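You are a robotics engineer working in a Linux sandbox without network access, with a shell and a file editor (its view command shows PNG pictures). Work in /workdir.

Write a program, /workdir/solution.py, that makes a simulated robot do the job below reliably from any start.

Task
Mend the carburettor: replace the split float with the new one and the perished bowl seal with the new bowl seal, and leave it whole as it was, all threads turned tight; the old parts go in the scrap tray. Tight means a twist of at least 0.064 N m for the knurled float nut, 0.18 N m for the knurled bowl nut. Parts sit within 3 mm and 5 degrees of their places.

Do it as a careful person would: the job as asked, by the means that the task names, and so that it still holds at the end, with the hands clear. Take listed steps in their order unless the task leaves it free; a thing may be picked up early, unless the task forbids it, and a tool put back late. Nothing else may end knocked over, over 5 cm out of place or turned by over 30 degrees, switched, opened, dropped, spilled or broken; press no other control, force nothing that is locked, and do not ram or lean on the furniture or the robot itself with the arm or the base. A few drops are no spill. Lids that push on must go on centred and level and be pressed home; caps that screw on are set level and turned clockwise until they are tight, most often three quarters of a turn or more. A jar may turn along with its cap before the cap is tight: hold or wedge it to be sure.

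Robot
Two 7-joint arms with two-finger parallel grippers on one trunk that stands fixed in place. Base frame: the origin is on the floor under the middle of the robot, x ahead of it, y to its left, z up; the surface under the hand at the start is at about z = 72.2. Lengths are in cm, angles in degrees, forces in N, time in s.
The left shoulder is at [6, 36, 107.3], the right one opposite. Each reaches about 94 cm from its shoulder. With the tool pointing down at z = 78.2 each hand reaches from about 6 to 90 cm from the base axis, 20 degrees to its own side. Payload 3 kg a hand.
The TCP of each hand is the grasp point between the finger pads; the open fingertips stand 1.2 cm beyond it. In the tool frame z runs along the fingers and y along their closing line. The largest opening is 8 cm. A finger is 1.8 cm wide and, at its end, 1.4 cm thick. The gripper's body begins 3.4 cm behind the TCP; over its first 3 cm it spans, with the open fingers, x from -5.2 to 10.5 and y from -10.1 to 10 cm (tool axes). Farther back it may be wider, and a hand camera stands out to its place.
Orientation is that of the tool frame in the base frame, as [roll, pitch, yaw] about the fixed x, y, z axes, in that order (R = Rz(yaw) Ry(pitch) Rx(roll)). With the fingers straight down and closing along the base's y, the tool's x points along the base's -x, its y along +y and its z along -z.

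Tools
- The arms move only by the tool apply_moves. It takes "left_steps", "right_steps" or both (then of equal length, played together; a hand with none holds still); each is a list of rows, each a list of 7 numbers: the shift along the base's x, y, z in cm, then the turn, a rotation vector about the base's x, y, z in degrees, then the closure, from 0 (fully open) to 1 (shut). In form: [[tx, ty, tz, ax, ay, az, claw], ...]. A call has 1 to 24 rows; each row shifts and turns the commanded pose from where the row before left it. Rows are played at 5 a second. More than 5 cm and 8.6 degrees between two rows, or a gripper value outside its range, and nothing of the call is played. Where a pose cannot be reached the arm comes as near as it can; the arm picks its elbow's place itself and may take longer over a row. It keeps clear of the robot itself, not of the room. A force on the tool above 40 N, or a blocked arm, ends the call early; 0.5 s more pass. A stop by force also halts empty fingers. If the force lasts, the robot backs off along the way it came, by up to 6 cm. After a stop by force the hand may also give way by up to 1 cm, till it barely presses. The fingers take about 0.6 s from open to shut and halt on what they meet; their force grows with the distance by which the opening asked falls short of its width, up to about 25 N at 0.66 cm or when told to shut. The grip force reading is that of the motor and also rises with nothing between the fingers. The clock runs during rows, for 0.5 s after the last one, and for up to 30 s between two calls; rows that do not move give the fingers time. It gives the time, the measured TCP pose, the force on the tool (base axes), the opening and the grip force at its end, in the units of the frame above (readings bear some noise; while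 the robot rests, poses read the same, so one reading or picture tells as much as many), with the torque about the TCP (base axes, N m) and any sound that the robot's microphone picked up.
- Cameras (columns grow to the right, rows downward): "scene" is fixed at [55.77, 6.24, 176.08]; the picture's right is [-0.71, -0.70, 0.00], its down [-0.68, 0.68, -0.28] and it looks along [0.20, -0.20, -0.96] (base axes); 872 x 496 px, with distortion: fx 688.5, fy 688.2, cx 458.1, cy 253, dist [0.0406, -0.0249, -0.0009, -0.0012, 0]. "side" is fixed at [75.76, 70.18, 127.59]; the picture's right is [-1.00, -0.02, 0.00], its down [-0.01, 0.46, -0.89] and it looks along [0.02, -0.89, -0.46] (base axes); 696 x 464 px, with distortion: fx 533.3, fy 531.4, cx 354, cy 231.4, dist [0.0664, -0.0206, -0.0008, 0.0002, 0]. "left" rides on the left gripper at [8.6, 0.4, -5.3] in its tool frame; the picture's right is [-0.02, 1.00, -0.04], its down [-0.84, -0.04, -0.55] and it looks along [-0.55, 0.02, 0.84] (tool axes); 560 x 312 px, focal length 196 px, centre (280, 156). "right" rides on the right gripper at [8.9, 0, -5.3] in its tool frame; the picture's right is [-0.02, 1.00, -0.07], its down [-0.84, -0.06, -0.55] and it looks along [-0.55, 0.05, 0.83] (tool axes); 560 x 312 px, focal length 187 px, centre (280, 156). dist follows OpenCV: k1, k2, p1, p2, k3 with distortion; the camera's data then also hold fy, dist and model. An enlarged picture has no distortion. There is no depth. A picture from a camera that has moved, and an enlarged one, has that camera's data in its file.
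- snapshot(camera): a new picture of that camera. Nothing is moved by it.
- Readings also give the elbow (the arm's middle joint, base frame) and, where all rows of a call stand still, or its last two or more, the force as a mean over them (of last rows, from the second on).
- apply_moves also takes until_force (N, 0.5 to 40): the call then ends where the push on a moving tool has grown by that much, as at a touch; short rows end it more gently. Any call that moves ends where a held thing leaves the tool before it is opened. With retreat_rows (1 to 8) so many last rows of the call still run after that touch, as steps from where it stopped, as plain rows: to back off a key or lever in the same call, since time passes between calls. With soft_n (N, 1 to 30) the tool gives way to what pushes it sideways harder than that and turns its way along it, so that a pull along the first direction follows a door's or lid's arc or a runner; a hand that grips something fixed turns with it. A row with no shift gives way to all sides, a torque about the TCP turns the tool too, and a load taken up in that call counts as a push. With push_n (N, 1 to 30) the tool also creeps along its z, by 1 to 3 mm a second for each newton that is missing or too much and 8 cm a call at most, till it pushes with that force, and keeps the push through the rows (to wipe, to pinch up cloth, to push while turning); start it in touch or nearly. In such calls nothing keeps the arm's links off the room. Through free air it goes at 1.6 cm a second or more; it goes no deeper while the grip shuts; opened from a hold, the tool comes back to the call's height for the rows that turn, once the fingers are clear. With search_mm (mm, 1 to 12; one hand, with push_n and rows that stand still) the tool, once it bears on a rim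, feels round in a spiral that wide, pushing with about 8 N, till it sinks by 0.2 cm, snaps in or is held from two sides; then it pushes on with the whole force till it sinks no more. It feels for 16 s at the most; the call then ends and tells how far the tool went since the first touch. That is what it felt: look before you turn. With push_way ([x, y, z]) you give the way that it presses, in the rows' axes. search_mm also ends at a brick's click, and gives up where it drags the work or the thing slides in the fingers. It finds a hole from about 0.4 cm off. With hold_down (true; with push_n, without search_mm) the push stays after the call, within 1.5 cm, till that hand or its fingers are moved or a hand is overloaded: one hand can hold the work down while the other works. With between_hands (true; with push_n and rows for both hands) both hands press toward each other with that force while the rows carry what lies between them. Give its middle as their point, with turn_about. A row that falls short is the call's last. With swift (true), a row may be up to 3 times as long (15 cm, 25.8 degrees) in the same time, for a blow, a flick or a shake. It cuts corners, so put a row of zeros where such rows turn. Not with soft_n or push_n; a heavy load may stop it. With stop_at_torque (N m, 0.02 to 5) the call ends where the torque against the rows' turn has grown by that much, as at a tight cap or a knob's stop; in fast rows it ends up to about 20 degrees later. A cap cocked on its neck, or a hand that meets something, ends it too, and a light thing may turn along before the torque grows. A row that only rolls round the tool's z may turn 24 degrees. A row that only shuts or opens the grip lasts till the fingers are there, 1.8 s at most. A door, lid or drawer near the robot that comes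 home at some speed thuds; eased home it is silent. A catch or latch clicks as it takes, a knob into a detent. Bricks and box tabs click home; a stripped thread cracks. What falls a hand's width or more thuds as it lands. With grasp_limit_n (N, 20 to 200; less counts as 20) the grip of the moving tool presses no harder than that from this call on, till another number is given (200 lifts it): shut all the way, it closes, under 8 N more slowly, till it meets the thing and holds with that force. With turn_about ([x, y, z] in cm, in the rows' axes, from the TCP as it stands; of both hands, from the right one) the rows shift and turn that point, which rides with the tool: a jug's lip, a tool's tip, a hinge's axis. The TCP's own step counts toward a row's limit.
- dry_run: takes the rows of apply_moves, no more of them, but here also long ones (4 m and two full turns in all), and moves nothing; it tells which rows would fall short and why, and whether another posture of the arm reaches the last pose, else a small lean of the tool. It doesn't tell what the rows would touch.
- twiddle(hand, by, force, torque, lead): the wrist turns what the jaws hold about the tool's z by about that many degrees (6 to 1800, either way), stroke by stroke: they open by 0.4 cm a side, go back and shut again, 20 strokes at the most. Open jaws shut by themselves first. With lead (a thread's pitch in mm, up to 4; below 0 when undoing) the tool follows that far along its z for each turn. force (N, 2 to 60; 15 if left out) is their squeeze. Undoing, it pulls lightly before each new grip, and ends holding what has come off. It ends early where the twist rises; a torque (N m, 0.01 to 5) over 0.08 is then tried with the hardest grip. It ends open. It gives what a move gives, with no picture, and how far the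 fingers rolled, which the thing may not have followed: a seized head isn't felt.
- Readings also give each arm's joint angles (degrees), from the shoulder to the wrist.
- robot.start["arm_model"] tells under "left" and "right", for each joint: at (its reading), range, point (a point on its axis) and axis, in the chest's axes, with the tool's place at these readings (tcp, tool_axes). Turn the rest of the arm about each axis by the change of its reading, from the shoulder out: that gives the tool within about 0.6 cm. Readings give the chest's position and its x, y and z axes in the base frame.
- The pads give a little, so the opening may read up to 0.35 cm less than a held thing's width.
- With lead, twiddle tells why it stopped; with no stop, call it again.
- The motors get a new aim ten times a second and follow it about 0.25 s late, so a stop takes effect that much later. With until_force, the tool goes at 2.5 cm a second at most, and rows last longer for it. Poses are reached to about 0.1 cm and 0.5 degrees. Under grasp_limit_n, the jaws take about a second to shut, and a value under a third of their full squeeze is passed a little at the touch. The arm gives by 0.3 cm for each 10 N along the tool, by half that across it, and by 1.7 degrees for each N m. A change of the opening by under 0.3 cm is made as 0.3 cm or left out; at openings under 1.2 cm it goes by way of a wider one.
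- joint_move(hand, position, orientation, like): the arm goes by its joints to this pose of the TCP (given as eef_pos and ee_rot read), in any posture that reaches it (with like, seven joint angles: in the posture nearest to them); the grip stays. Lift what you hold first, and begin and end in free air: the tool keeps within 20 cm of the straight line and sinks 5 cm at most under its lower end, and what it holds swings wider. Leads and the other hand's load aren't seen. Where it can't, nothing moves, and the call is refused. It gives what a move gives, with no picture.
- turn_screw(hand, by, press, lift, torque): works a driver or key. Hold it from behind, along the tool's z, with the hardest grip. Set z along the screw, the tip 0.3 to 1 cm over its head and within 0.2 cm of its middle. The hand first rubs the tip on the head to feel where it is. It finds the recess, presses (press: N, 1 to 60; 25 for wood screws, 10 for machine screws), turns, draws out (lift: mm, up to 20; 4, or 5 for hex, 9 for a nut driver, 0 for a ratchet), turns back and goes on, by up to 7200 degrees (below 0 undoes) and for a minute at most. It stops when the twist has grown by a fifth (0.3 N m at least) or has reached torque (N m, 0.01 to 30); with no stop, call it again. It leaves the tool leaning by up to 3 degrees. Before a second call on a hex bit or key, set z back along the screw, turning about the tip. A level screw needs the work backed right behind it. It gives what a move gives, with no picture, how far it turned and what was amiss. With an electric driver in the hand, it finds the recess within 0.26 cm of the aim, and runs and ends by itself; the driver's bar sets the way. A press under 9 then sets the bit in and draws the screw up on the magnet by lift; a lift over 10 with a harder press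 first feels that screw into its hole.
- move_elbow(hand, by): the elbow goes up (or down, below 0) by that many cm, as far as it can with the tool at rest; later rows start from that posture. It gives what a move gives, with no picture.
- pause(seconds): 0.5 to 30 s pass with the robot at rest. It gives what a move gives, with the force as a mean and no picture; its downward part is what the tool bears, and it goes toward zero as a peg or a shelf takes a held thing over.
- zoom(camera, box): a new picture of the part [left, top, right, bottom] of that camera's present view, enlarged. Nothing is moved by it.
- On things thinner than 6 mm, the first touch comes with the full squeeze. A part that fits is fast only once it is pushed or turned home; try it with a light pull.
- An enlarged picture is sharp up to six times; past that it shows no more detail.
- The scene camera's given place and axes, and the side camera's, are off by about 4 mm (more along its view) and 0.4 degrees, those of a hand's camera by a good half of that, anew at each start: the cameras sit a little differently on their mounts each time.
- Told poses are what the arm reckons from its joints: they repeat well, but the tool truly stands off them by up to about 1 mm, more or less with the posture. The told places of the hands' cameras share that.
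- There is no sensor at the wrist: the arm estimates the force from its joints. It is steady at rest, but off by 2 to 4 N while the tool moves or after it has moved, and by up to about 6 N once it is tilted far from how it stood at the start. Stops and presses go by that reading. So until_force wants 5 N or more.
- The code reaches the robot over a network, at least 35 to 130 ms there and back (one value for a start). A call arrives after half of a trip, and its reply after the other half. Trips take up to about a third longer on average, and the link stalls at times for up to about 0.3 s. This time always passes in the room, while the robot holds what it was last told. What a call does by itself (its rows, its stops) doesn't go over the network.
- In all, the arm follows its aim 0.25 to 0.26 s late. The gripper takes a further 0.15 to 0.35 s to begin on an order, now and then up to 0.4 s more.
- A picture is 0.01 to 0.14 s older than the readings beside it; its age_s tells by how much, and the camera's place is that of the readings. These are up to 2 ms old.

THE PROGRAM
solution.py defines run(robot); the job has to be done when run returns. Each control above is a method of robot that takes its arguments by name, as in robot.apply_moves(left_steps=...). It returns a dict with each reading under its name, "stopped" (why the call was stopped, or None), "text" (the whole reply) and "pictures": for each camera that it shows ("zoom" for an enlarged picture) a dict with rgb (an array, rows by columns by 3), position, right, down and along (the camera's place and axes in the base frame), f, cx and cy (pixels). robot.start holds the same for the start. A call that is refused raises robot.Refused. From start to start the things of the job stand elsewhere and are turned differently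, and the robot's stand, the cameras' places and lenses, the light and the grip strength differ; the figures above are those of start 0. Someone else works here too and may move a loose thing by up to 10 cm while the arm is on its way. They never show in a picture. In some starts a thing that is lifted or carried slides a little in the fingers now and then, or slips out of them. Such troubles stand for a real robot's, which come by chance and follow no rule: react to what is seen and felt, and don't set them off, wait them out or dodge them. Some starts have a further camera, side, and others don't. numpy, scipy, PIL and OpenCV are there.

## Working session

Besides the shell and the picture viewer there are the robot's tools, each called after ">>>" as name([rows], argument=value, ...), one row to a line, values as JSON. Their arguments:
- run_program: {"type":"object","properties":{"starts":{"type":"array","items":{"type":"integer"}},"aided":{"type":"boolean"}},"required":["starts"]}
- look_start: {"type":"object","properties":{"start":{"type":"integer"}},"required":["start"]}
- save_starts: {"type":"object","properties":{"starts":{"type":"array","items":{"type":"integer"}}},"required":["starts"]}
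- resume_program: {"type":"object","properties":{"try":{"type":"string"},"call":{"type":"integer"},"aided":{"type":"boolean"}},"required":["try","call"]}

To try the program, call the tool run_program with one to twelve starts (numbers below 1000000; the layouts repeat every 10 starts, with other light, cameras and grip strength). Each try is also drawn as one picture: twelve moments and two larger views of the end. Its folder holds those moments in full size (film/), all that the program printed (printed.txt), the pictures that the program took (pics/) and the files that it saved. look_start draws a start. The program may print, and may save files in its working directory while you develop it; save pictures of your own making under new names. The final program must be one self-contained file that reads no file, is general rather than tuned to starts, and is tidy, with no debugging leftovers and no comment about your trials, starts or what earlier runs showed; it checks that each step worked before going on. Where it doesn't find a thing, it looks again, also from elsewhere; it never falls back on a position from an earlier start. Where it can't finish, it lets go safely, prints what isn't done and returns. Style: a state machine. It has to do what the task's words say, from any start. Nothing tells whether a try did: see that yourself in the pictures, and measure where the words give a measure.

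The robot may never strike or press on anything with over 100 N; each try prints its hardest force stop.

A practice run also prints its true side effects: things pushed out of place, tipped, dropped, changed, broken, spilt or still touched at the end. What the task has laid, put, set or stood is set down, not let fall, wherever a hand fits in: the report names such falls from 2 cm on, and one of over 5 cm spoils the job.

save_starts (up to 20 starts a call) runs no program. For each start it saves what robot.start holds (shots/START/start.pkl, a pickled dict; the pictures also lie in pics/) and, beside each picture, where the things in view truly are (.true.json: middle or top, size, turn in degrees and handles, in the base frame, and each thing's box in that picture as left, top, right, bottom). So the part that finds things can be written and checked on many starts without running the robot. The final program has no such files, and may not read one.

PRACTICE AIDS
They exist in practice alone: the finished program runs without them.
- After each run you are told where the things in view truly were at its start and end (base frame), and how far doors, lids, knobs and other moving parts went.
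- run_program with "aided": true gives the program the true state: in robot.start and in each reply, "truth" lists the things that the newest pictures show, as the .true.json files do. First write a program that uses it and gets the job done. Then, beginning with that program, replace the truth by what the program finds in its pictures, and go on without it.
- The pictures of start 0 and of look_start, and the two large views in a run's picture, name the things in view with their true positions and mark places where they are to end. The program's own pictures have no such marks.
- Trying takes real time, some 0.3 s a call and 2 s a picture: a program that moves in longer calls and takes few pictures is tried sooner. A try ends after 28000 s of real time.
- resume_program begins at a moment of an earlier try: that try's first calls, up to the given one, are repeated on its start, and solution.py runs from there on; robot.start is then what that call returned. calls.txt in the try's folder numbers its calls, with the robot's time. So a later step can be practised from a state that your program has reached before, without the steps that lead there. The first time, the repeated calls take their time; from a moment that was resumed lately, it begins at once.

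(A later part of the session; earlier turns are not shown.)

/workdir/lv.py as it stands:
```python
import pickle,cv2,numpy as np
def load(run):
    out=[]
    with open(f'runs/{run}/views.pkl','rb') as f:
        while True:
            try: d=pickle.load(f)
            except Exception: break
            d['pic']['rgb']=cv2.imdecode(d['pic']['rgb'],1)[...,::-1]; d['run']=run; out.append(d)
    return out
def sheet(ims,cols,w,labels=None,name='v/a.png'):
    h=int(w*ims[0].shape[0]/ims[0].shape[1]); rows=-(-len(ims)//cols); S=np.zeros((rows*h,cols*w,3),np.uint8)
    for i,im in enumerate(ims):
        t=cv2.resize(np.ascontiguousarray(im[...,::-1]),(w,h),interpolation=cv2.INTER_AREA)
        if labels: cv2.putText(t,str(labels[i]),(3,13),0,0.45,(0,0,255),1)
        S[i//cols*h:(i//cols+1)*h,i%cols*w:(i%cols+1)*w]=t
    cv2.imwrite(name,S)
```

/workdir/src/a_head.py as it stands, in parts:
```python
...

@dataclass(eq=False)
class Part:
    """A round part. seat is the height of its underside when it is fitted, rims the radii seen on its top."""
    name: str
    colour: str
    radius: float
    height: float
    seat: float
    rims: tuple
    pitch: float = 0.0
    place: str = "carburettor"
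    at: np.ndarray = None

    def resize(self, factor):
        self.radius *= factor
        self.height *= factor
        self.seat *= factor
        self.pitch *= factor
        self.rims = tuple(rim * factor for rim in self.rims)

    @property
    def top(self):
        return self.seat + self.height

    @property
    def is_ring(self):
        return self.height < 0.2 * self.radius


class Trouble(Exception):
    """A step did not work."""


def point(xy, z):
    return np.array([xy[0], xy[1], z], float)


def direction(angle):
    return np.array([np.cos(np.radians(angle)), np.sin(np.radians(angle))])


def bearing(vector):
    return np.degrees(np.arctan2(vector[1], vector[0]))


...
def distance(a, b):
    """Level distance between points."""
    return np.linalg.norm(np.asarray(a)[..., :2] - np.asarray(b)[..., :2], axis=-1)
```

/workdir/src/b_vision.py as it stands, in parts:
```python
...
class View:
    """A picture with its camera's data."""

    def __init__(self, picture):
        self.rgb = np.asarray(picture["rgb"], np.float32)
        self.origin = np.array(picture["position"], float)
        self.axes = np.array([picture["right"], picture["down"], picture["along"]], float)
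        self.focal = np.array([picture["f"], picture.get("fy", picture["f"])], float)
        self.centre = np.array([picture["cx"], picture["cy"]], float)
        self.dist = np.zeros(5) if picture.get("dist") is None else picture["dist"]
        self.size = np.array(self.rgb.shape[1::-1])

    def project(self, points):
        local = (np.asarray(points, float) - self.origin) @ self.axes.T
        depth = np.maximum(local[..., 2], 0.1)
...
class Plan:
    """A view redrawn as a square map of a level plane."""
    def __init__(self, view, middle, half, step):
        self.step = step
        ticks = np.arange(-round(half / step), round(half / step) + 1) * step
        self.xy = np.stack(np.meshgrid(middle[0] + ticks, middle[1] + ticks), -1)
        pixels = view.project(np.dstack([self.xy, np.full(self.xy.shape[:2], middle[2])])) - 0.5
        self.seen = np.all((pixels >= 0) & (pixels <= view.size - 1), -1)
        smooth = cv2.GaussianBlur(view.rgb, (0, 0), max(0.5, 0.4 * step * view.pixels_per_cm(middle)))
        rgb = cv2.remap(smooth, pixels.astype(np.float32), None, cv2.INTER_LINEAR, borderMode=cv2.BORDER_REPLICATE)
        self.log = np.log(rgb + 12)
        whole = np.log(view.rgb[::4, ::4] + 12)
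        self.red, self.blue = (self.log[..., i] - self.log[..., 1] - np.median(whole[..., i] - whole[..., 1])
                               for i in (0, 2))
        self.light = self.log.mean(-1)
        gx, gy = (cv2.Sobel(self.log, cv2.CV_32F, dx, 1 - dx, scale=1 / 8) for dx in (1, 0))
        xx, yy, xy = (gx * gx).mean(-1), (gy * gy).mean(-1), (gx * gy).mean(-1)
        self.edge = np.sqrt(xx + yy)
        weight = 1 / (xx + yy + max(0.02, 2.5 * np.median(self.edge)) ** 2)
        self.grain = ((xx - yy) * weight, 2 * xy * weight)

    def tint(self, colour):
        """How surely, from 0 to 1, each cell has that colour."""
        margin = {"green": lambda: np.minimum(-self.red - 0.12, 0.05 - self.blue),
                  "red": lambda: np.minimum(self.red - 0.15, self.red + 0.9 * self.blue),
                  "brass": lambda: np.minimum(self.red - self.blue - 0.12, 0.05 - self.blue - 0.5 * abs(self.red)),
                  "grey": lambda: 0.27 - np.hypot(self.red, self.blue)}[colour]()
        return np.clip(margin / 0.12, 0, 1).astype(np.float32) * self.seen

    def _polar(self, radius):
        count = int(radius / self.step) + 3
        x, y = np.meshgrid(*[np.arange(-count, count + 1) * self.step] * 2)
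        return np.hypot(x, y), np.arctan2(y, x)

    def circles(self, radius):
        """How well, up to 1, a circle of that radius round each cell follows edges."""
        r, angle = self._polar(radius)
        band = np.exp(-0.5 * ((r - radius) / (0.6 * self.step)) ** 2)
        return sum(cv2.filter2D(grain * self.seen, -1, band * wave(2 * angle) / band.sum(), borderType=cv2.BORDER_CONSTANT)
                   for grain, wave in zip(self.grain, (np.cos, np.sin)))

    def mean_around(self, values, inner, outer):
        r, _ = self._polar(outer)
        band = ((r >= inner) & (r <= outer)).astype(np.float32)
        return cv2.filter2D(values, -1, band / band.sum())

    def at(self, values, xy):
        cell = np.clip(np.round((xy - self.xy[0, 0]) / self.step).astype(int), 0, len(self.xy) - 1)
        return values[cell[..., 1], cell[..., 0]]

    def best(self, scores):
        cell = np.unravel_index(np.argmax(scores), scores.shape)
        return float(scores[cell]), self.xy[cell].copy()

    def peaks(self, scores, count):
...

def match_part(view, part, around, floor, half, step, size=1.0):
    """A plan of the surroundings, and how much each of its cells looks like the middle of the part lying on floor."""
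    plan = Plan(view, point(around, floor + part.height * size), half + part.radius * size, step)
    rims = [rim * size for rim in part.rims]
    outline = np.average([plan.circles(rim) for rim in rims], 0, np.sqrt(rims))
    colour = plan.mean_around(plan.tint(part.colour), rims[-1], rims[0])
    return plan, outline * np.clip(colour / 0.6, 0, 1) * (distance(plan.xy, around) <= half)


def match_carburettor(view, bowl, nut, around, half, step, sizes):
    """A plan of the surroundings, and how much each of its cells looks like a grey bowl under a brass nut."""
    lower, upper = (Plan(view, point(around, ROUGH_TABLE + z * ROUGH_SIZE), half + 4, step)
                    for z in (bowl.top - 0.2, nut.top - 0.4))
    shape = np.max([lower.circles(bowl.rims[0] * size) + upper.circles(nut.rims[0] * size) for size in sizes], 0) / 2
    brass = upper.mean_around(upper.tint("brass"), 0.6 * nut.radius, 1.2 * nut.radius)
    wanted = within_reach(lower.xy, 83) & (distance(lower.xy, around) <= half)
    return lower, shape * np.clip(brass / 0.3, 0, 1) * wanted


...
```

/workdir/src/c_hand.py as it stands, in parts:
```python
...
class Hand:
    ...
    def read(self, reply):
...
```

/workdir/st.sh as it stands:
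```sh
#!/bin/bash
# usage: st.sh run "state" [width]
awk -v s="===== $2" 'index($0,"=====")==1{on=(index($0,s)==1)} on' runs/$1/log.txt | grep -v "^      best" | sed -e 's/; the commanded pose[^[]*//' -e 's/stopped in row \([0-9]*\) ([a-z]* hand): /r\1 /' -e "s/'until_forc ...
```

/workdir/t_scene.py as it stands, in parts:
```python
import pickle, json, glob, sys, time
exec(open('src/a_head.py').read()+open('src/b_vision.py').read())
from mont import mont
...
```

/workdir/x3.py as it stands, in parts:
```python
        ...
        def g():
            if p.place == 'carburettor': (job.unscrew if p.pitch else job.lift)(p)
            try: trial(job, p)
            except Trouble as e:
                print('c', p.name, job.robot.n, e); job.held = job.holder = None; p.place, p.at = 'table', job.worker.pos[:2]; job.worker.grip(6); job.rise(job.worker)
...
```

View /workdir/v/a.png

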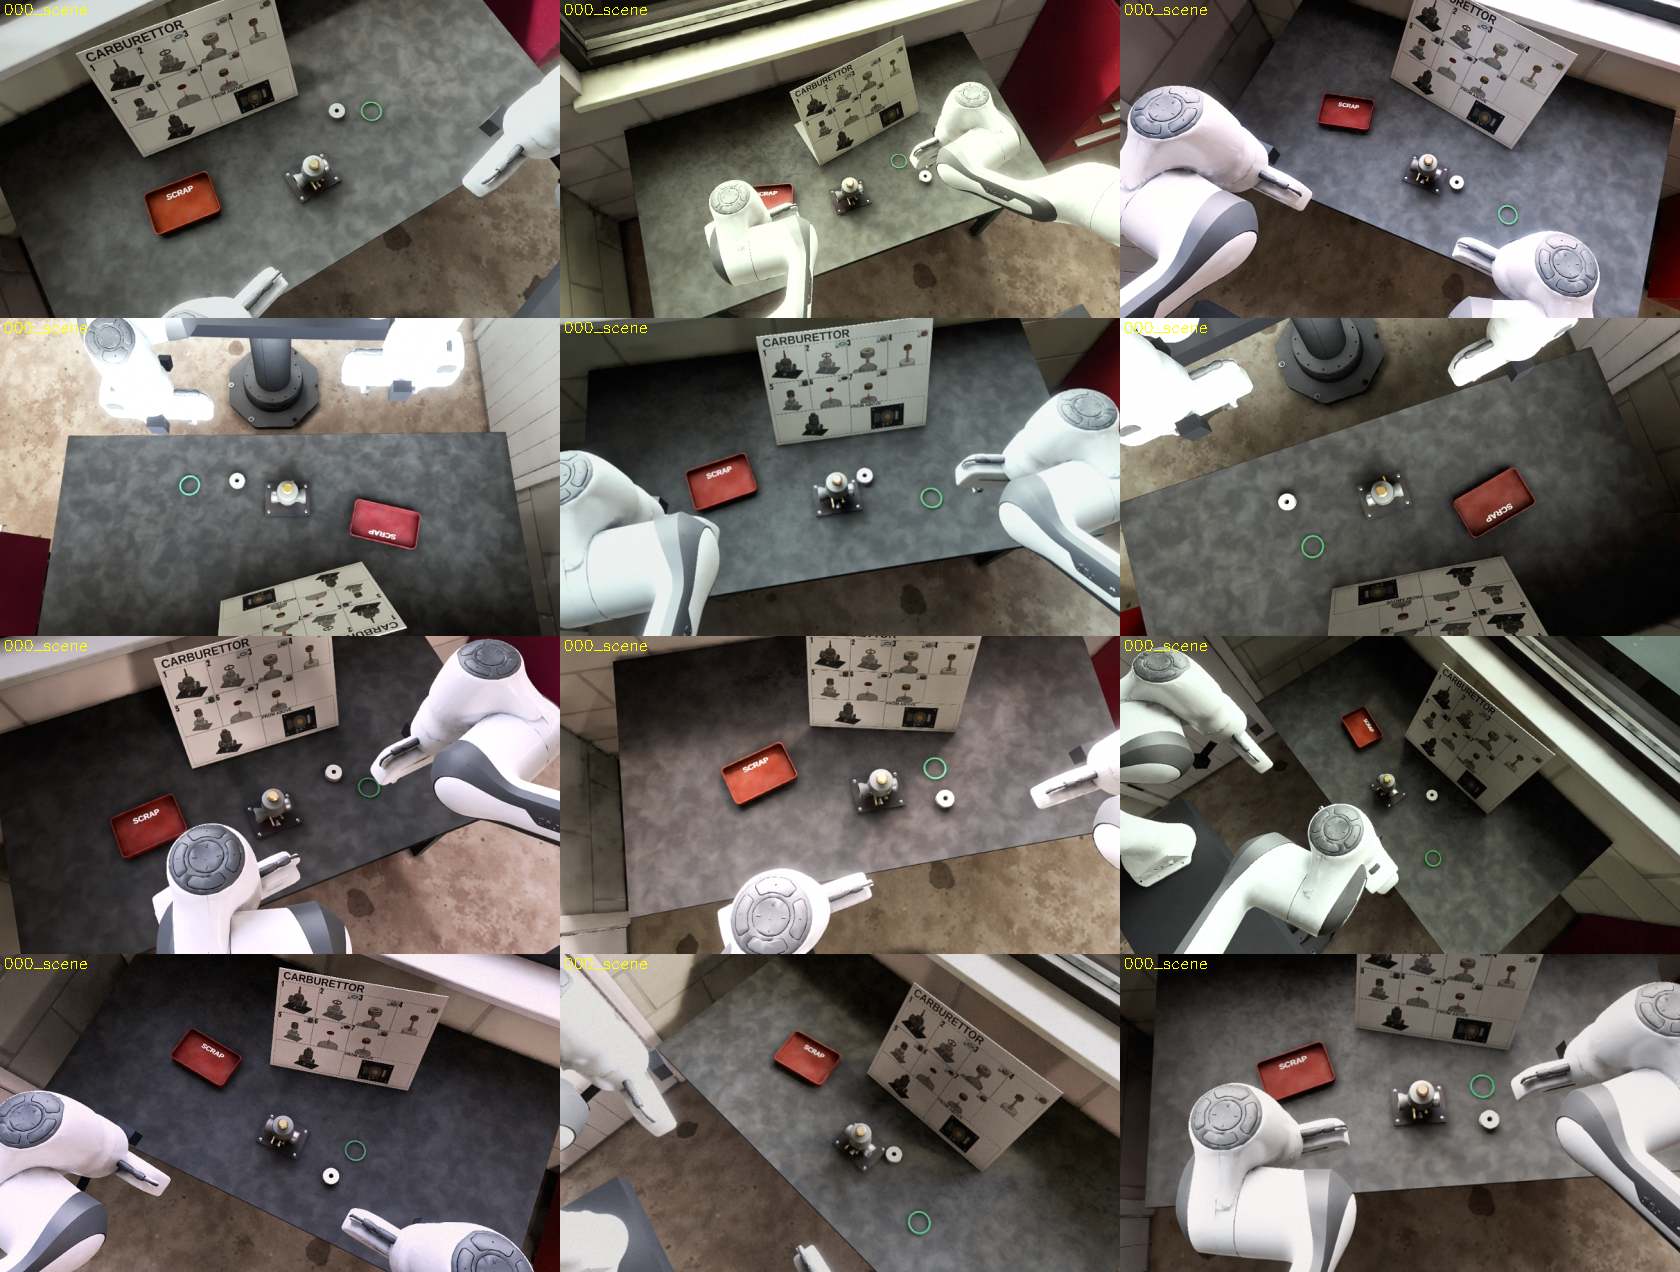

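```bash
cd /workdir && python3 - <<'E'
import sys; sys.path.insert(0,'/workdir')
from lv import *
N={'bowl nut': 'knurled bowl nut', 'float nut': 'knurled float nut'}
ims=[];lab=[]
for s in (1,2,3,4,8,9):
    V=load(f'039_start{s}'); seen={}
    for d in V:
        k=d['part']
        if d['kind']=='zoom' and k and 'shots' in d['who'] and d['cam']!='scene':
            t=d['truth'].get(N.get(k,k)); key=(k,round(t[1]/90))
            seen[key]=seen.get(key,0)+1
            if seen[key]>(2 if key[1]==1 else 1): continue
            im=d['pic']['rgb']; h,w=im.shape[:2]; ims.append(im[:,(w-h)//2:(w+h)//2]); lab.append(f'{s} {k} {t[1]}')
print(len(ims))
sheet(ims,8,190,lab)
E
for s in 1 8 9; do grep -o "\[\(knurled bowl nut\|float bowl\) \[[^]]*\] t[0-9]*" runs/039_start$s/log.txt | awk '{t=$NF; if (t!=p) printf "%s%s ", substr($2,1,1)=="b"&&$3=="nut"?"N":"B", t; p=t}' | cut -c1-700; echo; done
```

```text
13
Bt0 Nt1 Nt0 Nt180 

Bt0 

Bt0 Nt1 
```

View /workdir/v/a.png

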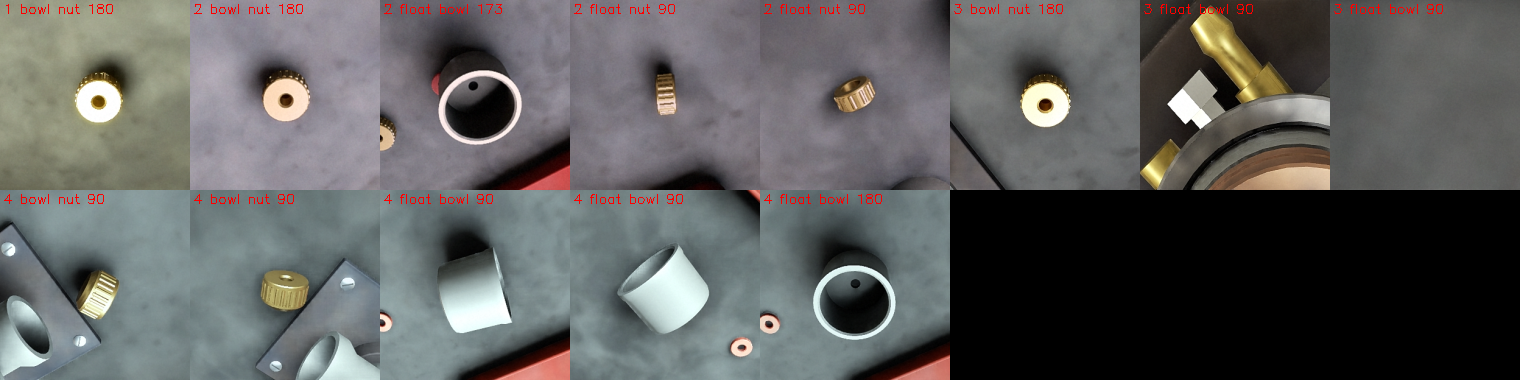

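```bash
cd /workdir && python3 - <<'E'
import sys; sys.path.insert(0,'/workdir')
from lv import *
ims=[];lab=[]
for s in (1,8,9):
    V=load(f'039_start{s}')
    d=[d for d in V if d['cam']=='scene' and d['kind']=='snapshot' and 'guess_places' in d['who']][0]
    ims.append(d['pic']['rgb']); lab.append(f"{s} {d['n']}")
sheet(ims,3,560,lab)
E
./st.sh 039_start9 "bowl nut" 200 | grep -v "unscrew\|snapshot\|zoom" | head -14 | cut -c1-200;
```

```text
===== bowl nut call 23 axis [73.6,13.8] table 71.02 size 1.065 front 186.0 real 56
24 45.8 move<hover<straddle L n6 d[5.66,-15.9,-3.97] o4.0  p [73.6,13.91,88.7] a [-27.9,-0.2,-0.2] F [0.0,-0.4,-0.2] w 4.0 g 0.0  
27 49.9 feel<lower<straddle L n9 d[-0.0,-0.02,-2.64] o4.0 {uf: 5.0} p [73.58,13.86,83.94] a [-27.8,-0.5,0.0] F [-2.0,-1.5,-1.1] w 4.0 g 0.1  
73 126.1 move<rise<draw_off L n2 d[-0.01,0.01,3.45] o0.0  p [73.71,13.77,89.03] a [79.8,0.2,0.3] F [-0.7,-1.0,-0.7] w 2.4 g 34.9   [knurled bowl nut [73.7,13.8,88.5] t1 y-147.0]
74 130.6 move<hover<trial L n19 d[-1.3,3.44,0.02] o0.0  p [72.45,17.23,89.01] a [-65.0,-0.1,0.0] F [-1.8,-1.5,0.0] w 2.4 g 35.2   [knurled bowl nut [72.4,17.3,88.5] t1 y68.0]
75 132.4 trial<g<<module> L n6 d[-6.44,16.81,0.0] o2.9  p [66.0,34.05,89.03] a [-65.5,-0.1,0.1] F [-1.0,-0.6,-0.5] w 2.9 g 0.1 heard: thud 
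76 pause trial<g<<module> {'seconds': 3} 
79 138.2 move<hover<pick L n6 d[6.4,-16.75,-0.33] o4.4  p [72.44,17.35,88.7] a [-35.4,-0.5,-0.3] F [-1.5,-0.1,-1.1] w 4.4 g 0.1  
   SPOT bowl nut True [71.2,21.55] err [0.0,0.0]
84 140.7 move<hover<pick L n5 d[-1.22,4.22,0.0] o4.4  p [71.17,21.51,88.72] a [-72.9,0.5,0.0] F [-1.0,-0.4,0.3] w 4.4 g 0.0  
   SPOT bowl nut False [71.2,21.55] err [0.0,0.0]
89 144.2 move<park<park_all L n11 d[-31.19,20.47,16.29] o4.4  p [39.9,41.95,104.92] a [10.4,-0.1,-0.1] F [-1.1,-0.6,-1.0] w 4.4 g 0.1  
94 149.3 move<hover<search L n14 d[29.88,-19.6,-16.26] o4.4  p [69.78,22.29,88.86] a [-62.4,-0.0,0.2] F [-1.1,-2.1,1.3] w 4.4 g 0.1  
   SPOT bowl nut False [69.83,22.38] err [0.0,0.0]
```

View /workdir/v/a.png

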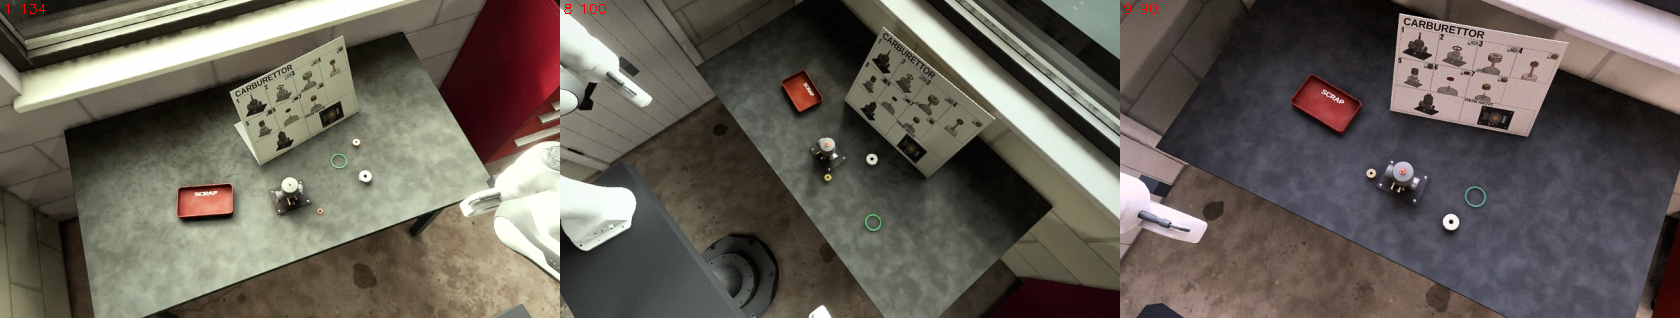

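```bash
cd /workdir && cp -r src src_v1 && python3 - <<'E'
s=open('src/a_head.py').read()
old=s[s.index('@dataclass(eq=False)'):s.index('class Trouble')]
new='''@dataclass(eq=False)
class Part:
    """A round part, and what is known of how it lies.

    seat is the height of its underside when it is fitted. rims are the radii seen on its top, under_rims those on
    its underside if that looks different. place is carburettor, hand, table, tray, lost, or stud if it has fallen
    onto that. floor is the height of what it lies on, heading the bearing of its axis while it lies on its side.
    """
    name: str
    colour: str
    radius: float
    height: float
    seat: float
    rims: tuple
    under_rims: tuple = ()
    pitch: float = 0.0
    place: str = "carburettor"
    at: np.ndarray = None
    floor: float = 0.0
    upside_down: bool = False
    heading: float = None

    def resize(self, factor):
        self.radius *= factor
        self.height *= factor
        self.seat *= factor
        self.pitch *= factor
        self.rims = tuple(rim * factor for rim in self.rims)
        self.under_rims = tuple(rim * factor for rim in self.under_rims)

    @property
    def top(self):
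        return self.seat + self.height

    @property
    def lying_top(self):
        return self.floor + (self.height if self.heading is None else 2 * self.radius)

    @property
    def is_upright(self):
        return self.heading is None and not self.upside_down

    @property
    def is_thin(self):
        return self.height < 0.7

    @property
    def is_ring(self):
        return self.height < 0.2 * self.radius

    @property
    def grip_width(self):
        return self.rims[0] - self.rims[1] if self.is_ring else 2 * self.radius - 0.1

    def grip_offset(self, yaw):
        """Where the TCP stands from the part's middle: a ring is taken by its wall."""
        return direction(yaw + 90) * (np.mean(self.rims) if self.is_ring else 0.0)


'''
s=s.replace(old,new)
s+='''def circle(radius, heading=0.0, slope=0.0, count=48):
    """Points on a circle round the origin that slopes down toward the heading."""
    level = np.column_stack([*radius * direction(np.arange(count) * 360 / count), np.zeros(count)])
    return Rotation.from_euler("ZY", [heading, slope], degrees=True).apply(level)


'''
open('src/a_head.py','w').write(s)

s=open('src/b_vision.py').read()
s=s.replace('''    """A picture with its camera's data."""

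    def __init__(self, picture):''','''    """A picture with its camera's data. An enlarged one takes its colour cast from the wide one."""

    def __init__(self, picture, wide=None):''')
s=s.replace('''        self.size = np.array(self.rgb.shape[1::-1])
''','''        self.size = np.array(self.rgb.shape[1::-1])
        log = np.log(self.rgb[::4, ::4] + 12)
        self.cast = wide.cast if wide else np.median(log - log[..., 1:2], (0, 1))
''')
s=s.replace('''        self.step = step
        ticks''','''        self.step, self.middle, self.origin = step, middle, view.origin
        ticks''')
s=s.replace('''        whole = np.log(view.rgb[::4, ::4] + 12)
        self.red, self.blue = (self.log[..., i] - self.log[..., 1] - np.median(whole[..., i] - whole[..., 1])
                               for i in (0, 2))
''','''        self.red, self.blue = (self.log[..., i] - self.log[..., 1] - view.cast[i] for i in (0, 2))
        self.glare = rgb.min(-1) > 205
''')
s=s.replace('''        r, angle = self._polar(radius)
        band = np.exp(-0.5 * ((r - radius) / (0.6 * self.step)) ** 2)
        return sum(cv2.filter2D(grain * self.seen, -1, band * wave(2 * angle) / band.sum(), borderType=cv2.BORDER_CONSTANT)
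                   for grain, wave in zip(self.grain, (np.cos, np.sin)))
''','''        r, angle = self._polar(radius)
        return self._edges(r - radius, angle)

    def outlines(self, points):
        """How well, up to 1, the outline of a convex body follows edges. Its points are given from each cell."""
        rays = self.middle + points - self.origin
        flat = (self.origin + rays * (self.middle - self.origin)[2] / rays[:, 2:] - self.middle)[:, :2]
        normals = np.arange(0, 360, 5.0)
        r, angle = self._polar(np.abs(flat).max())
        outside = r[..., None] * np.cos(angle[..., None] - np.radians(normals)) - (flat @ direction(normals)).max(0)
        return self._edges(outside.max(-1), np.radians(normals[outside.argmax(-1)]))

    def _edges(self, gap, normal):
        band = np.exp(-0.5 * (gap / (0.6 * self.step)) ** 2)
        kernels = (band * wave(2 * normal) / band.sum() for wave in (np.cos, np.sin))
        return sum(cv2.filter2D(grain * self.seen, -1, kernel, borderType=cv2.BORDER_CONSTANT)
                   for grain, kernel in zip(self.grain, kernels))
''')
old=s[s.index('def match_part'):s.index('def match_carburettor')]
new='''def colour_likeness(plan, part, inner, outer):
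    tint = np.maximum(plan.tint(part.colour), plan.glare & bool(part.pitch))
    return np.clip(plan.mean_around(tint, inner, outer) / 0.6, 0, 1)


def match_flat(view, part, around, floor, half, step, size=1.0):
    """A plan of the surroundings, and how much each of its cells looks like the middle of the part, on either face."""
    plan = Plan(view, point(around, floor + part.height * size), half + part.radius * size, step)
    scores = [np.average([plan.circles(rim * size) for rim in rims], 0, np.sqrt(rims))
              * colour_likeness(plan, part, rims[1] * size, rims[0] * size)
              for rims in (part.rims, part.under_rims) if rims]
    return plan, np.max(scores, 0) * (distance(plan.xy, around) <= half)


def shows_underside(plan, part, xy):
    """Whether a cap-shaped part shows its dark hollow."""
    outer, inner = part.under_rims
    r = distance(plan.xy, xy)
    return np.median(plan.light[r < 0.9 * inner]) < np.median(plan.light[(r > inner) & (r < outer)]) - 0.3


def match_on_side(view, part, around, floor, half, step):
    """A plan of the surroundings, how much each cell looks like the part on its side, and with which heading."""
    plan = Plan(view, point(around, floor + part.radius), half + 1.5 * part.radius, step)
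    headings = np.arange(0, 180, 10)
    scores = np.array([plan.outlines(np.vstack([circle(part.radius, heading, 90) + point(direction(heading) * end, 0)
                                                for end in (-part.height / 2, part.height / 2)]))
                       for heading in headings])
    likeness = colour_likeness(plan, part, 0, part.height / 2) * (distance(plan.xy, around) <= half)
    return plan, scores.max(0) * likeness, headings[scores.argmax(0)]


def match_hanging(view, ring, seat):
    """The score, middle, heading and slope of a ring round the stud. It hangs off its seat toward its low side."""
    plan = Plan(view, seat, ring.radius + 3, 0.08)
    found = []
    for heading, slope in [(0, 0)] + [(heading, slope) for heading in range(0, 360, 15) for slope in range(12, 57, 6)]:
        scores = np.mean([plan.outlines(circle(rim, heading, slope)) for rim in ring.rims], 0)
        expected = seat[:2] + direction(heading) * min(0.03 * slope, 1.1)
        found.append((*plan.best(scores * (distance(plan.xy, expected) < 0.7)), heading, slope))
    return max(found, key=lambda item: item[0])


'''
s=s.replace(old,new)
open('src/b_vision.py','w').write(s)
E
cat > tv.py <<'E'
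import sys,time,collections; from lv import *
exec(open('src/a_head.py').read()+open('src/b_vision.py').read())
N={'bowl nut': 'knurled bowl nut', 'float nut': 'knurled float nut'}
def parts(k):
    P=[Part("bowl nut", "brass", 1.18, 1.5, 10.88, (1.15, 0.85),(1.12,0.35), pitch=0.1),Part("fibre washer", "red", 0.82, 0.4, 10.45, (0.82, 0.4)),
    Part("float bowl", "grey", 2.54, 3.9, 6.55, (2.45, 0.36),(2.54,2.15)),Part("float nut", "brass", 0.93, 1.0, 8.8, (0.9, 0.5), pitch=0.14),
    Part("split float", "brass", 1.93, 1.5, 7.17, (1.93, 0.55)),Part("perished bowl seal", "grey", 2.66, 0.38, 6.2, (2.66, 2.22)),
    Part("new float", "grey", 1.93, 1.5, 7.17, (1.93, 0.55)),Part("new bowl seal", "green", 2.66, 0.38, 6.2, (2.66, 2.22))]
    for p in P: p.resize(k)
    return {p.name:p for p in P}
def job(r):
    out=[];wide=None
    for d in load(r):
        if d['kind']=='snapshot': wide=View(d['pic']); continue
        if d['kind']!='zoom' or not d['part'] or d['cam']=='scene': continue
        p=parts(d['size'])[d['part']]; t=d['truth'].get(N.get(p.name,p.name))
        if not t or t[0][2]>d['table']+3: continue
        v=View(d['pic'],wide); c=np.array(t[0]); px=v.project(c)
        if np.any(np.abs(px-v.size/2)>v.size[1]*0.22): continue
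        pl,sc=match_flat(v,p,c[:2],d['table'],2.5,0.07); s,xy=pl.best(sc); u=bool(p.under_rims) and shows_underside(pl,p,xy)
        s2=0;e2=0
        if not p.is_thin:
            p2,sc,h=match_on_side(v,p,c[:2],d['table'],2.5,0.07); s2,x2=p2.best(sc); e2=distance(x2,c)
        out.append((p.name,round(t[1]/90)*90,s,distance(xy,c),u,s2,e2,r,d['n']))
    return out
if __name__=='__main__':
    import glob,multiprocessing as mp
    R=sorted(g[5:] for a in sys.argv[1:] for g in glob.glob(f'runs/{a}*'))
    cv2.setNumThreads(1)
    G=collections.defaultdict(list)
    for o in sum(mp.Pool(8).map(job,R),[]): G[o[:2]].append(o[2:])
    for k,v in sorted(G.items()):
        a=np.array([x[:5] for x in v],float); w=v[a[:,0].argmin()]
        print(k,len(v),'flat',np.round(np.percentile(a[:,0],[0,10,50,100]),2),'err',a[:,1].max().round(2),'under',int(a[:,2].sum()),'side',np.round(np.percentile(a[:,3],[0,50,100]),2),'err',np.median(a[:,4]).round(2),w[5:])
E
nproc; time python3 tv.py 030 036 038 039
```

```text
2
('bowl nut', 0) 25 flat [0.65 0.68 0.75 0.8 ] err 0.5 under 0 side [0.43 0.58 0.66] err 0.35 ('036_start6', 95)
('bowl nut', 90) 2 flat [0.43 0.43 0.44 0.46] err 0.71 under 0 side [0.61 0.61 0.61] err 0.35 ('039_start4', 90)
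('bowl nut', 180) 6 flat [0.69 0.69 0.84 0.94] err 0.16 under 6 side [0.54 0.56 0.63] err 0.19 ('039_start2', 96)
('fibre washer', 0) 27 flat [0.26 0.27 0.92 0.97] err 0.56 under 0 side [0. 0. 0.] err 0.0 ('030_start1', 385)
('float bowl', 0) 25 flat [0.51 0.56 0.63 0.97] err 0.53 under 0 side [0.37 0.43 0.52] err 0.58 ('030_start4', 111)
('float bowl', 90) 4 flat [0.29 0.29 0.3  0.38] err 1.82 under 0 side [0.45 0.52 0.59] err 0.4 ('039_start4', 157)
('float bowl', 180) 4 flat [0.73 0.77 0.9  0.94] err 0.49 under 4 side [0.48 0.53 0.57] err 0.36 ('039_start2', 141)
('float nut', 0) 24 flat [0.47 0.75 0.91 0.96] err 0.55 under 0 side [0.58 0.64 0.72] err 0.43 ('038_start0', 193)
('float nut', 90) 2 flat [0.24 0.25 0.29 0.34] err 0.7 under 0 side [0.68 0.69 0.71] err 0.56 ('039_start2', 189)
('float nut', 180) 2 flat [0.91 0.91 0.91 0.91] err 0.47 under 0 side [0.63 0.63 0.64] err 0.46 ('039_start4', 306)
('new bowl seal', 0) 1 flat [0.92 0.92 0.92 0.92] err 0.22 under 0 side [0. 0. 0.] err 0.0 ('030_start1', 252)
('new float', 0) 12 flat [0.08 0.82 0.92 0.96] err 1.41 under 0 side [0.18 0.47 0.48] err 1.11 ('039_start3', 285)
('perished bowl seal', 0) 86 flat [0.75 0.79 0.86 0.95] err 0.55 under 0 side [0. 0. 0.] err 0.0 ('036_start9', 198)
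('perished bowl seal', 180) 1 flat [0.92 0.92 0.92 0.92] err 0.14 under 0 side [0. 0. 0.] err 0.0 ('036_start5', 236)
('split float', 0) 23 flat [0.16 0.16 0.57 0.95] err 1.55 under 0 side [0.26 0.45 0.55] err 1.5 ('038_start5', 180)
real	0m32.339s
user	0m58.816s
sys	0m3.179s
```

```bash
cd /workdir && cat > tv2.py <<'E'
import sys; from tv import *
ims=[];lab=[]
for a in sys.argv[1:]:
    r,n=a.split(':'); V=load(r); i=[d['n'] for d in V].index(int(n)); d=V[i]; wide=View([w for w in V[:i] if w['kind']=='snapshot'][-1]['pic'])
    p=parts(d['size'])[d['part']]; c=np.array(d['truth'][N.get(p.name,p.name)][0]); v=View(d['pic'],wide)
    pl,sc=match_flat(v,p,c[:2],d['table'],2.5,0.07); o=np.average([pl.circles(r) for r in p.rims],0,np.sqrt(p.rims)); s,xy=pl.best(o*(distance(pl.xy,c)<1))
    m=(distance(pl.xy,xy)>p.rims[1])&(distance(pl.xy,xy)<p.rims[0])
    print(a,p.name,'outline',round(s,2),'rgb',np.round(np.median(np.exp(pl.log[m])-12,0)),'red',np.median(pl.red[m]).round(2),'blue',np.median(pl.blue[m]).round(2),'cast',v.cast.round(2),View(d['pic']).cast.round(2))
    im=d['pic']['rgb']; h,w=im.shape[:2]; ims.append(im[:,(w-h)//2:(w+h)//2]); lab.append(a)
sheet(ims,6,200,lab)
E
python3 tv2.py 030_start1:385 038_start5:180 039_start3:285 038_start0:193 030_start4:111; grep -h "SPOT.*False" runs/03[068]*/log.txt | awk '{print $2,$3}' | sort | uniq -c
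```

```text
030_start1:385 fibre washer outline 0.94 rgb [254. 198. 172.] red 0.14 blue -0.05 cast [ 0.09  0.   -0.08] [-0.02  0.   -0.15]
038_start5:180 split float outline 0.95 rgb [196. 183. 160.] red -0.03 blue -0.14 cast [0.1  0.   0.01] [-0.02  0.   -0.05]
039_start3:285 new float outline 0.07 rgb [127. 128. 128.] red 0.04 blue 0.07 cast [-0.05  0.   -0.07] [-0.01  0.   -0.01]
038_start0:193 float nut outline 0.95 rgb [195. 199. 194.] red -0.07 blue 0.09 cast [ 0.05  0.   -0.12] [ 0.    0.   -0.06]
030_start4:111 float bowl outline 0.51 rgb [216. 237. 234.] red -0.11 blue -0.08 cast [0.02 0.   0.07] [-0.09  0.    0.  ]
    189 perished bowl
      2 split float
```

View /workdir/v/a.png

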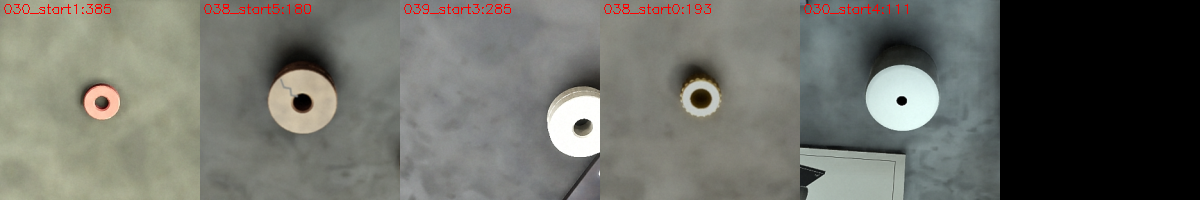

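```bash
cd /workdir && python3 - <<'E'
s=open('src/b_vision.py').read()
s=s.replace('''    """A picture with its camera's data. An enlarged one takes its colour cast from the wide one."""

    def __init__(self, picture, wide=None):''','''    """A picture with its camera's data."""

    def __init__(self, picture):''')
s=s.replace('''        self.cast = wide.cast if wide else np.median(log - log[..., 1:2], (0, 1))
''','''        hues = (log - log[..., 1:2]).reshape(-1, 3)
        self.cast = np.median(hues[hues[:, 0] <= max(0.35, np.quantile(hues[:, 0], 0.05))], 0).clip(-0.35, 0.35)
''')
s=s.replace('''    return np.clip(plan.mean_around(tint, inner, outer) / 0.6, 0, 1)''','''    return 0.35 + np.clip(plan.mean_around(tint, inner, outer), 0, 0.65)''')
s=s.replace("np.minimum(self.red - 0.15, self.red + 0.9 * self.blue)","np.minimum(self.red - 0.12, self.red + 0.9 * self.blue)").replace("self.red - self.blue - 0.12,","self.red - self.blue - 0.09,")
open('src/b_vision.py','w').write(s)
E
cat > tv3.py <<'E'
import sys,glob; from tv import *
A=collections.defaultdict(list)
for r in sorted(g[5:] for a in ('038','039') for g in glob.glob(f'runs/{a}*')):
    for d in load(r):
        if d['kind']!='zoom' or d['part'] not in('float bowl','bowl nut') or d['cam']=='scene': continue
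        p=parts(d['size'])[d['part']]; t=d['truth'].get(N.get(p.name,p.name)); k=d['size']
        if not t or t[0][2]>d['table']+3 or t[1]>5: continue
        v=View(d['pic']); c=np.array(t[0]); px=v.project(c)
        if np.any(np.abs(px-v.size/2)>v.size[1]*0.22): continue
        pl=Plan(v,point(c,d['table']+p.height),5,0.07); row=[]
        for r0 in p.rims:
            b=max(((*pl.best(pl.circles(r)*(distance(pl.xy,c)<1)),r) for r in r0+np.arange(-.2,.21,.025)),key=lambda x:x[0])
            u=(c[:2]-v.origin[:2]); u/=np.linalg.norm(u); row+=[b[0],b[2]/k,(b[1]-c[:2])@u]
        A[p.name].append(row+[row[2]-row[5]])
for k,v in A.items(): print(k,np.median(v,0).round(2),np.std(v,0).round(2))
E
python3 tv3.py
```

```text
bowl nut [0.83 0.96 0.08 0.96 0.85 0.02 0.07] [0.03 0.1  0.2  0.05 0.01 0.19 0.11]
float bowl [ 0.97  2.34 -0.04  0.98  0.31 -0.   -0.07] [0.01 0.04 0.21 0.01 0.02 0.23 0.03]
```

```bash
cd /workdir && sed -i 's/(2.45, 0.36)/(2.35, 0.32)/; s/View(d\[.pic.\],wide)/View(d["pic"])/' tv.py tv2.py && python3 - <<'E'
s=open('tv.py').read()
s=s.replace("'under',int(a[:,2].sum())","'under',int(a[:,2].sum()),'f-s',np.round([(a[:,0]-a[:,3]).min(),(a[:,0]-a[:,3]).max()],2)")
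open('tv.py','w').write(s)
E
python3 tv.py 030 036 038 039 | cut -c1-170
cat > tv4.py <<'E'
import sys,glob; from tv import *
def job(r):
    out=[]
    for d in load(r):
        if d['kind']!='zoom' or d['cam']=='scene' or not ({'press_seal','ring_pose'}&set(d['who'])): continue
        for nm in ('new bowl seal','perished bowl seal'):
            t=d['truth'].get(nm)
            if t and distance(t[0],d['axis'])<3 and t[0][2]>d['table']+4: break
        else: t=None
        p=parts(d['size'])[nm]; seat=point(d['axis'],d['table']+p.top+0.2); t0=time.time()
        s,xy,h,sl=match_hanging(View(d['pic']),p,seat)
        out.append(f"{r[-6:]}:{d['n']} {nm[:3]} s{s:.2f} off{np.round(xy-d['axis'],1).tolist()} h{h} sl{sl} T "+(f"{np.round(t[0]-seat+(0,0,0.4),1).tolist()} h{bearing(t[0]-seat)%360:.0f} t{t[1]}" if t else 'none')+f" {time.time()-t0:.1f}s")
        if len(out)>=LIM: break
    return out
LIM=int(sys.argv[1])
for r in sorted(g[5:] for a in sys.argv[2:] for g in glob.glob(f'runs/{a}*')):
    for l in job(r): print(l)
E
python3 tv4.py 2 030_start1 038
```

```text
('bowl nut', 0) 25 flat [0.65 0.68 0.75 0.8 ] err 0.5 under 0 f-s [0.04 0.26] side [0.43 0.58 0.66] err 0.35 ('036_start6', 95)
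('bowl nut', 90) 2 flat [0.43 0.43 0.44 0.46] err 0.71 under 0 f-s [-0.18 -0.15] side [0.61 0.61 0.61] err 0.35 ('039_start4', 90)
('bowl nut', 180) 6 flat [0.69 0.69 0.84 0.94] err 0.16 under 6 f-s [0.06 0.4 ] side [0.54 0.56 0.63] err 0.19 ('039_start2', 96)
('fibre washer', 0) 27 flat [0.79 0.91 0.95 0.97] err 0.56 under 0 f-s [0.79 0.97] side [0. 0. 0.] err 0.0 ('036_start1', 107)
('float bowl', 0) 25 flat [0.84 0.89 0.94 0.97] err 0.5 under 0 f-s [0.32 0.56] side [0.37 0.43 0.52] err 0.58 ('030_start0', 127)
('float bowl', 90) 4 flat [0.27 0.28 0.29 0.38] err 1.82 under 0 f-s [-0.3  -0.13] side [0.45 0.52 0.59] err 0.4 ('039_start4', 160)
('float bowl', 180) 4 flat [0.73 0.77 0.9  0.94] err 0.49 under 4 f-s [0.22 0.45] side [0.48 0.53 0.57] err 0.36 ('039_start2', 141)
('float nut', 0) 24 flat [0.48 0.8  0.91 0.96] err 0.55 under 0 f-s [-0.22  0.32] side [0.59 0.64 0.72] err 0.22 ('030_start0', 195)
('float nut', 90) 2 flat [0.33 0.34 0.34 0.36] err 0.7 under 0 f-s [-0.35 -0.34] side [0.68 0.69 0.71] err 0.56 ('039_start2', 189)
('float nut', 180) 2 flat [0.91 0.91 0.91 0.91] err 0.47 under 0 f-s [0.29 0.32] side [0.59 0.61 0.62] err 0.42 ('039_start4', 306)
('new bowl seal', 0) 1 flat [0.92 0.92 0.92 0.92] err 0.22 under 0 f-s [0.92 0.92] side [0. 0. 0.] err 0.0 ('030_start1', 252)
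('new float', 0) 12 flat [0.08 0.82 0.92 0.96] err 1.41 under 0 f-s [-0.1   0.51] side [0.18 0.47 0.48] err 1.11 ('039_start3', 285)
('perished bowl seal', 0) 86 flat [0.75 0.79 0.86 0.95] err 0.55 under 0 f-s [0.75 0.95] side [0. 0. 0.] err 0.0 ('036_start9', 198)
('perished bowl seal', 180) 1 flat [0.92 0.92 0.92 0.92] err 0.14 under 0 f-s [0.92 0.92] side [0. 0. 0.] err 0.0 ('036_start5', 236)
('split float', 0) 23 flat [0.59 0.82 0.93 0.95] err 0.65 under 0 f-s [0.17 0.51] side [0.42 0.48 0.55] err 1.38 ('038_start1', 199)
start1:271 new s0.87 off[0.0, -0.2] h300 sl24 T [-0.0, 0.0, 0.4] h90 t5 6.6s
start1:279 new s0.83 off[0.1, -0.3] h300 sl30 T [-0.0, 0.0, -0.1] h90 t0 6.6s
start1:237 per s0.82 off[0.0, -0.2] h300 sl24 T [-0.0, 0.0, 0.6] h101 t2 6.3s
start1:245 per s0.75 off[0.1, -0.3] h300 sl30 T [0.1, 0.0, -0.1] h27 t0 5.7s
start2:209 per s0.81 off[0.0, 0.1] h0 sl0 T [-0.0, 0.0, 0.4] h138 t6 5.3s
start2:217 per s0.71 off[0.1, 0.0] h270 sl12 T [-0.0, -0.1, -0.1] h260 t0 6.2s
start3:220 per s0.71 off[0.1, 0.2] h60 sl30 T [0.1, 0.0, -0.1] h9 t0 6.0s
start3:229 per s0.70 off[0.0, 0.0] h285 sl12 T [0.1, 0.0, -0.1] h9 t0 5.7s
start4:216 per s0.64 off[-0.1, -0.1] h315 sl18 T [-0.1, -0.1, -0.0] h229 t0 5.1s
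start4:225 per s0.64 off[-0.1, -0.2] h300 sl18 T [-0.1, -0.1, -0.0] h229 t0 4.9s
start5:215 per s0.77 off[-0.2, 0.0] h300 sl12 T [0.1, 0.1, 0.0] h63 t0 4.9s
start5:222 per s0.79 off[-0.1, -0.1] h300 sl24 T [0.1, 0.1, 0.0] h63 t0 4.9s
start6:219 per s0.72 off[0.0, -0.5] h315 sl30 T [0.0, 0.0, -0.2] h52 t0 5.4s
start6:227 per s0.74 off[0.0, -0.5] h315 sl30 T [0.0, 0.0, -0.2] h52 t0 5.4s
start8:236 per s0.78 off[0.3, 0.2] h315 sl12 T [0.0, -0.0, 0.4] h276 t6 4.9s
start8:244 per s0.78 off[0.3, 0.2] h0 sl0 T [0.0, -0.0, -0.1] h276 t0 5.1s
start9:210 per s0.65 off[-0.4, 0.0] h270 sl12 T [0.1, -0.1, -0.1] h308 t0 5.0s
start9:217 per s0.67 off[-0.4, 0.0] h270 sl12 T [0.1, -0.1, -0.1] h308 t0 5.1s
```

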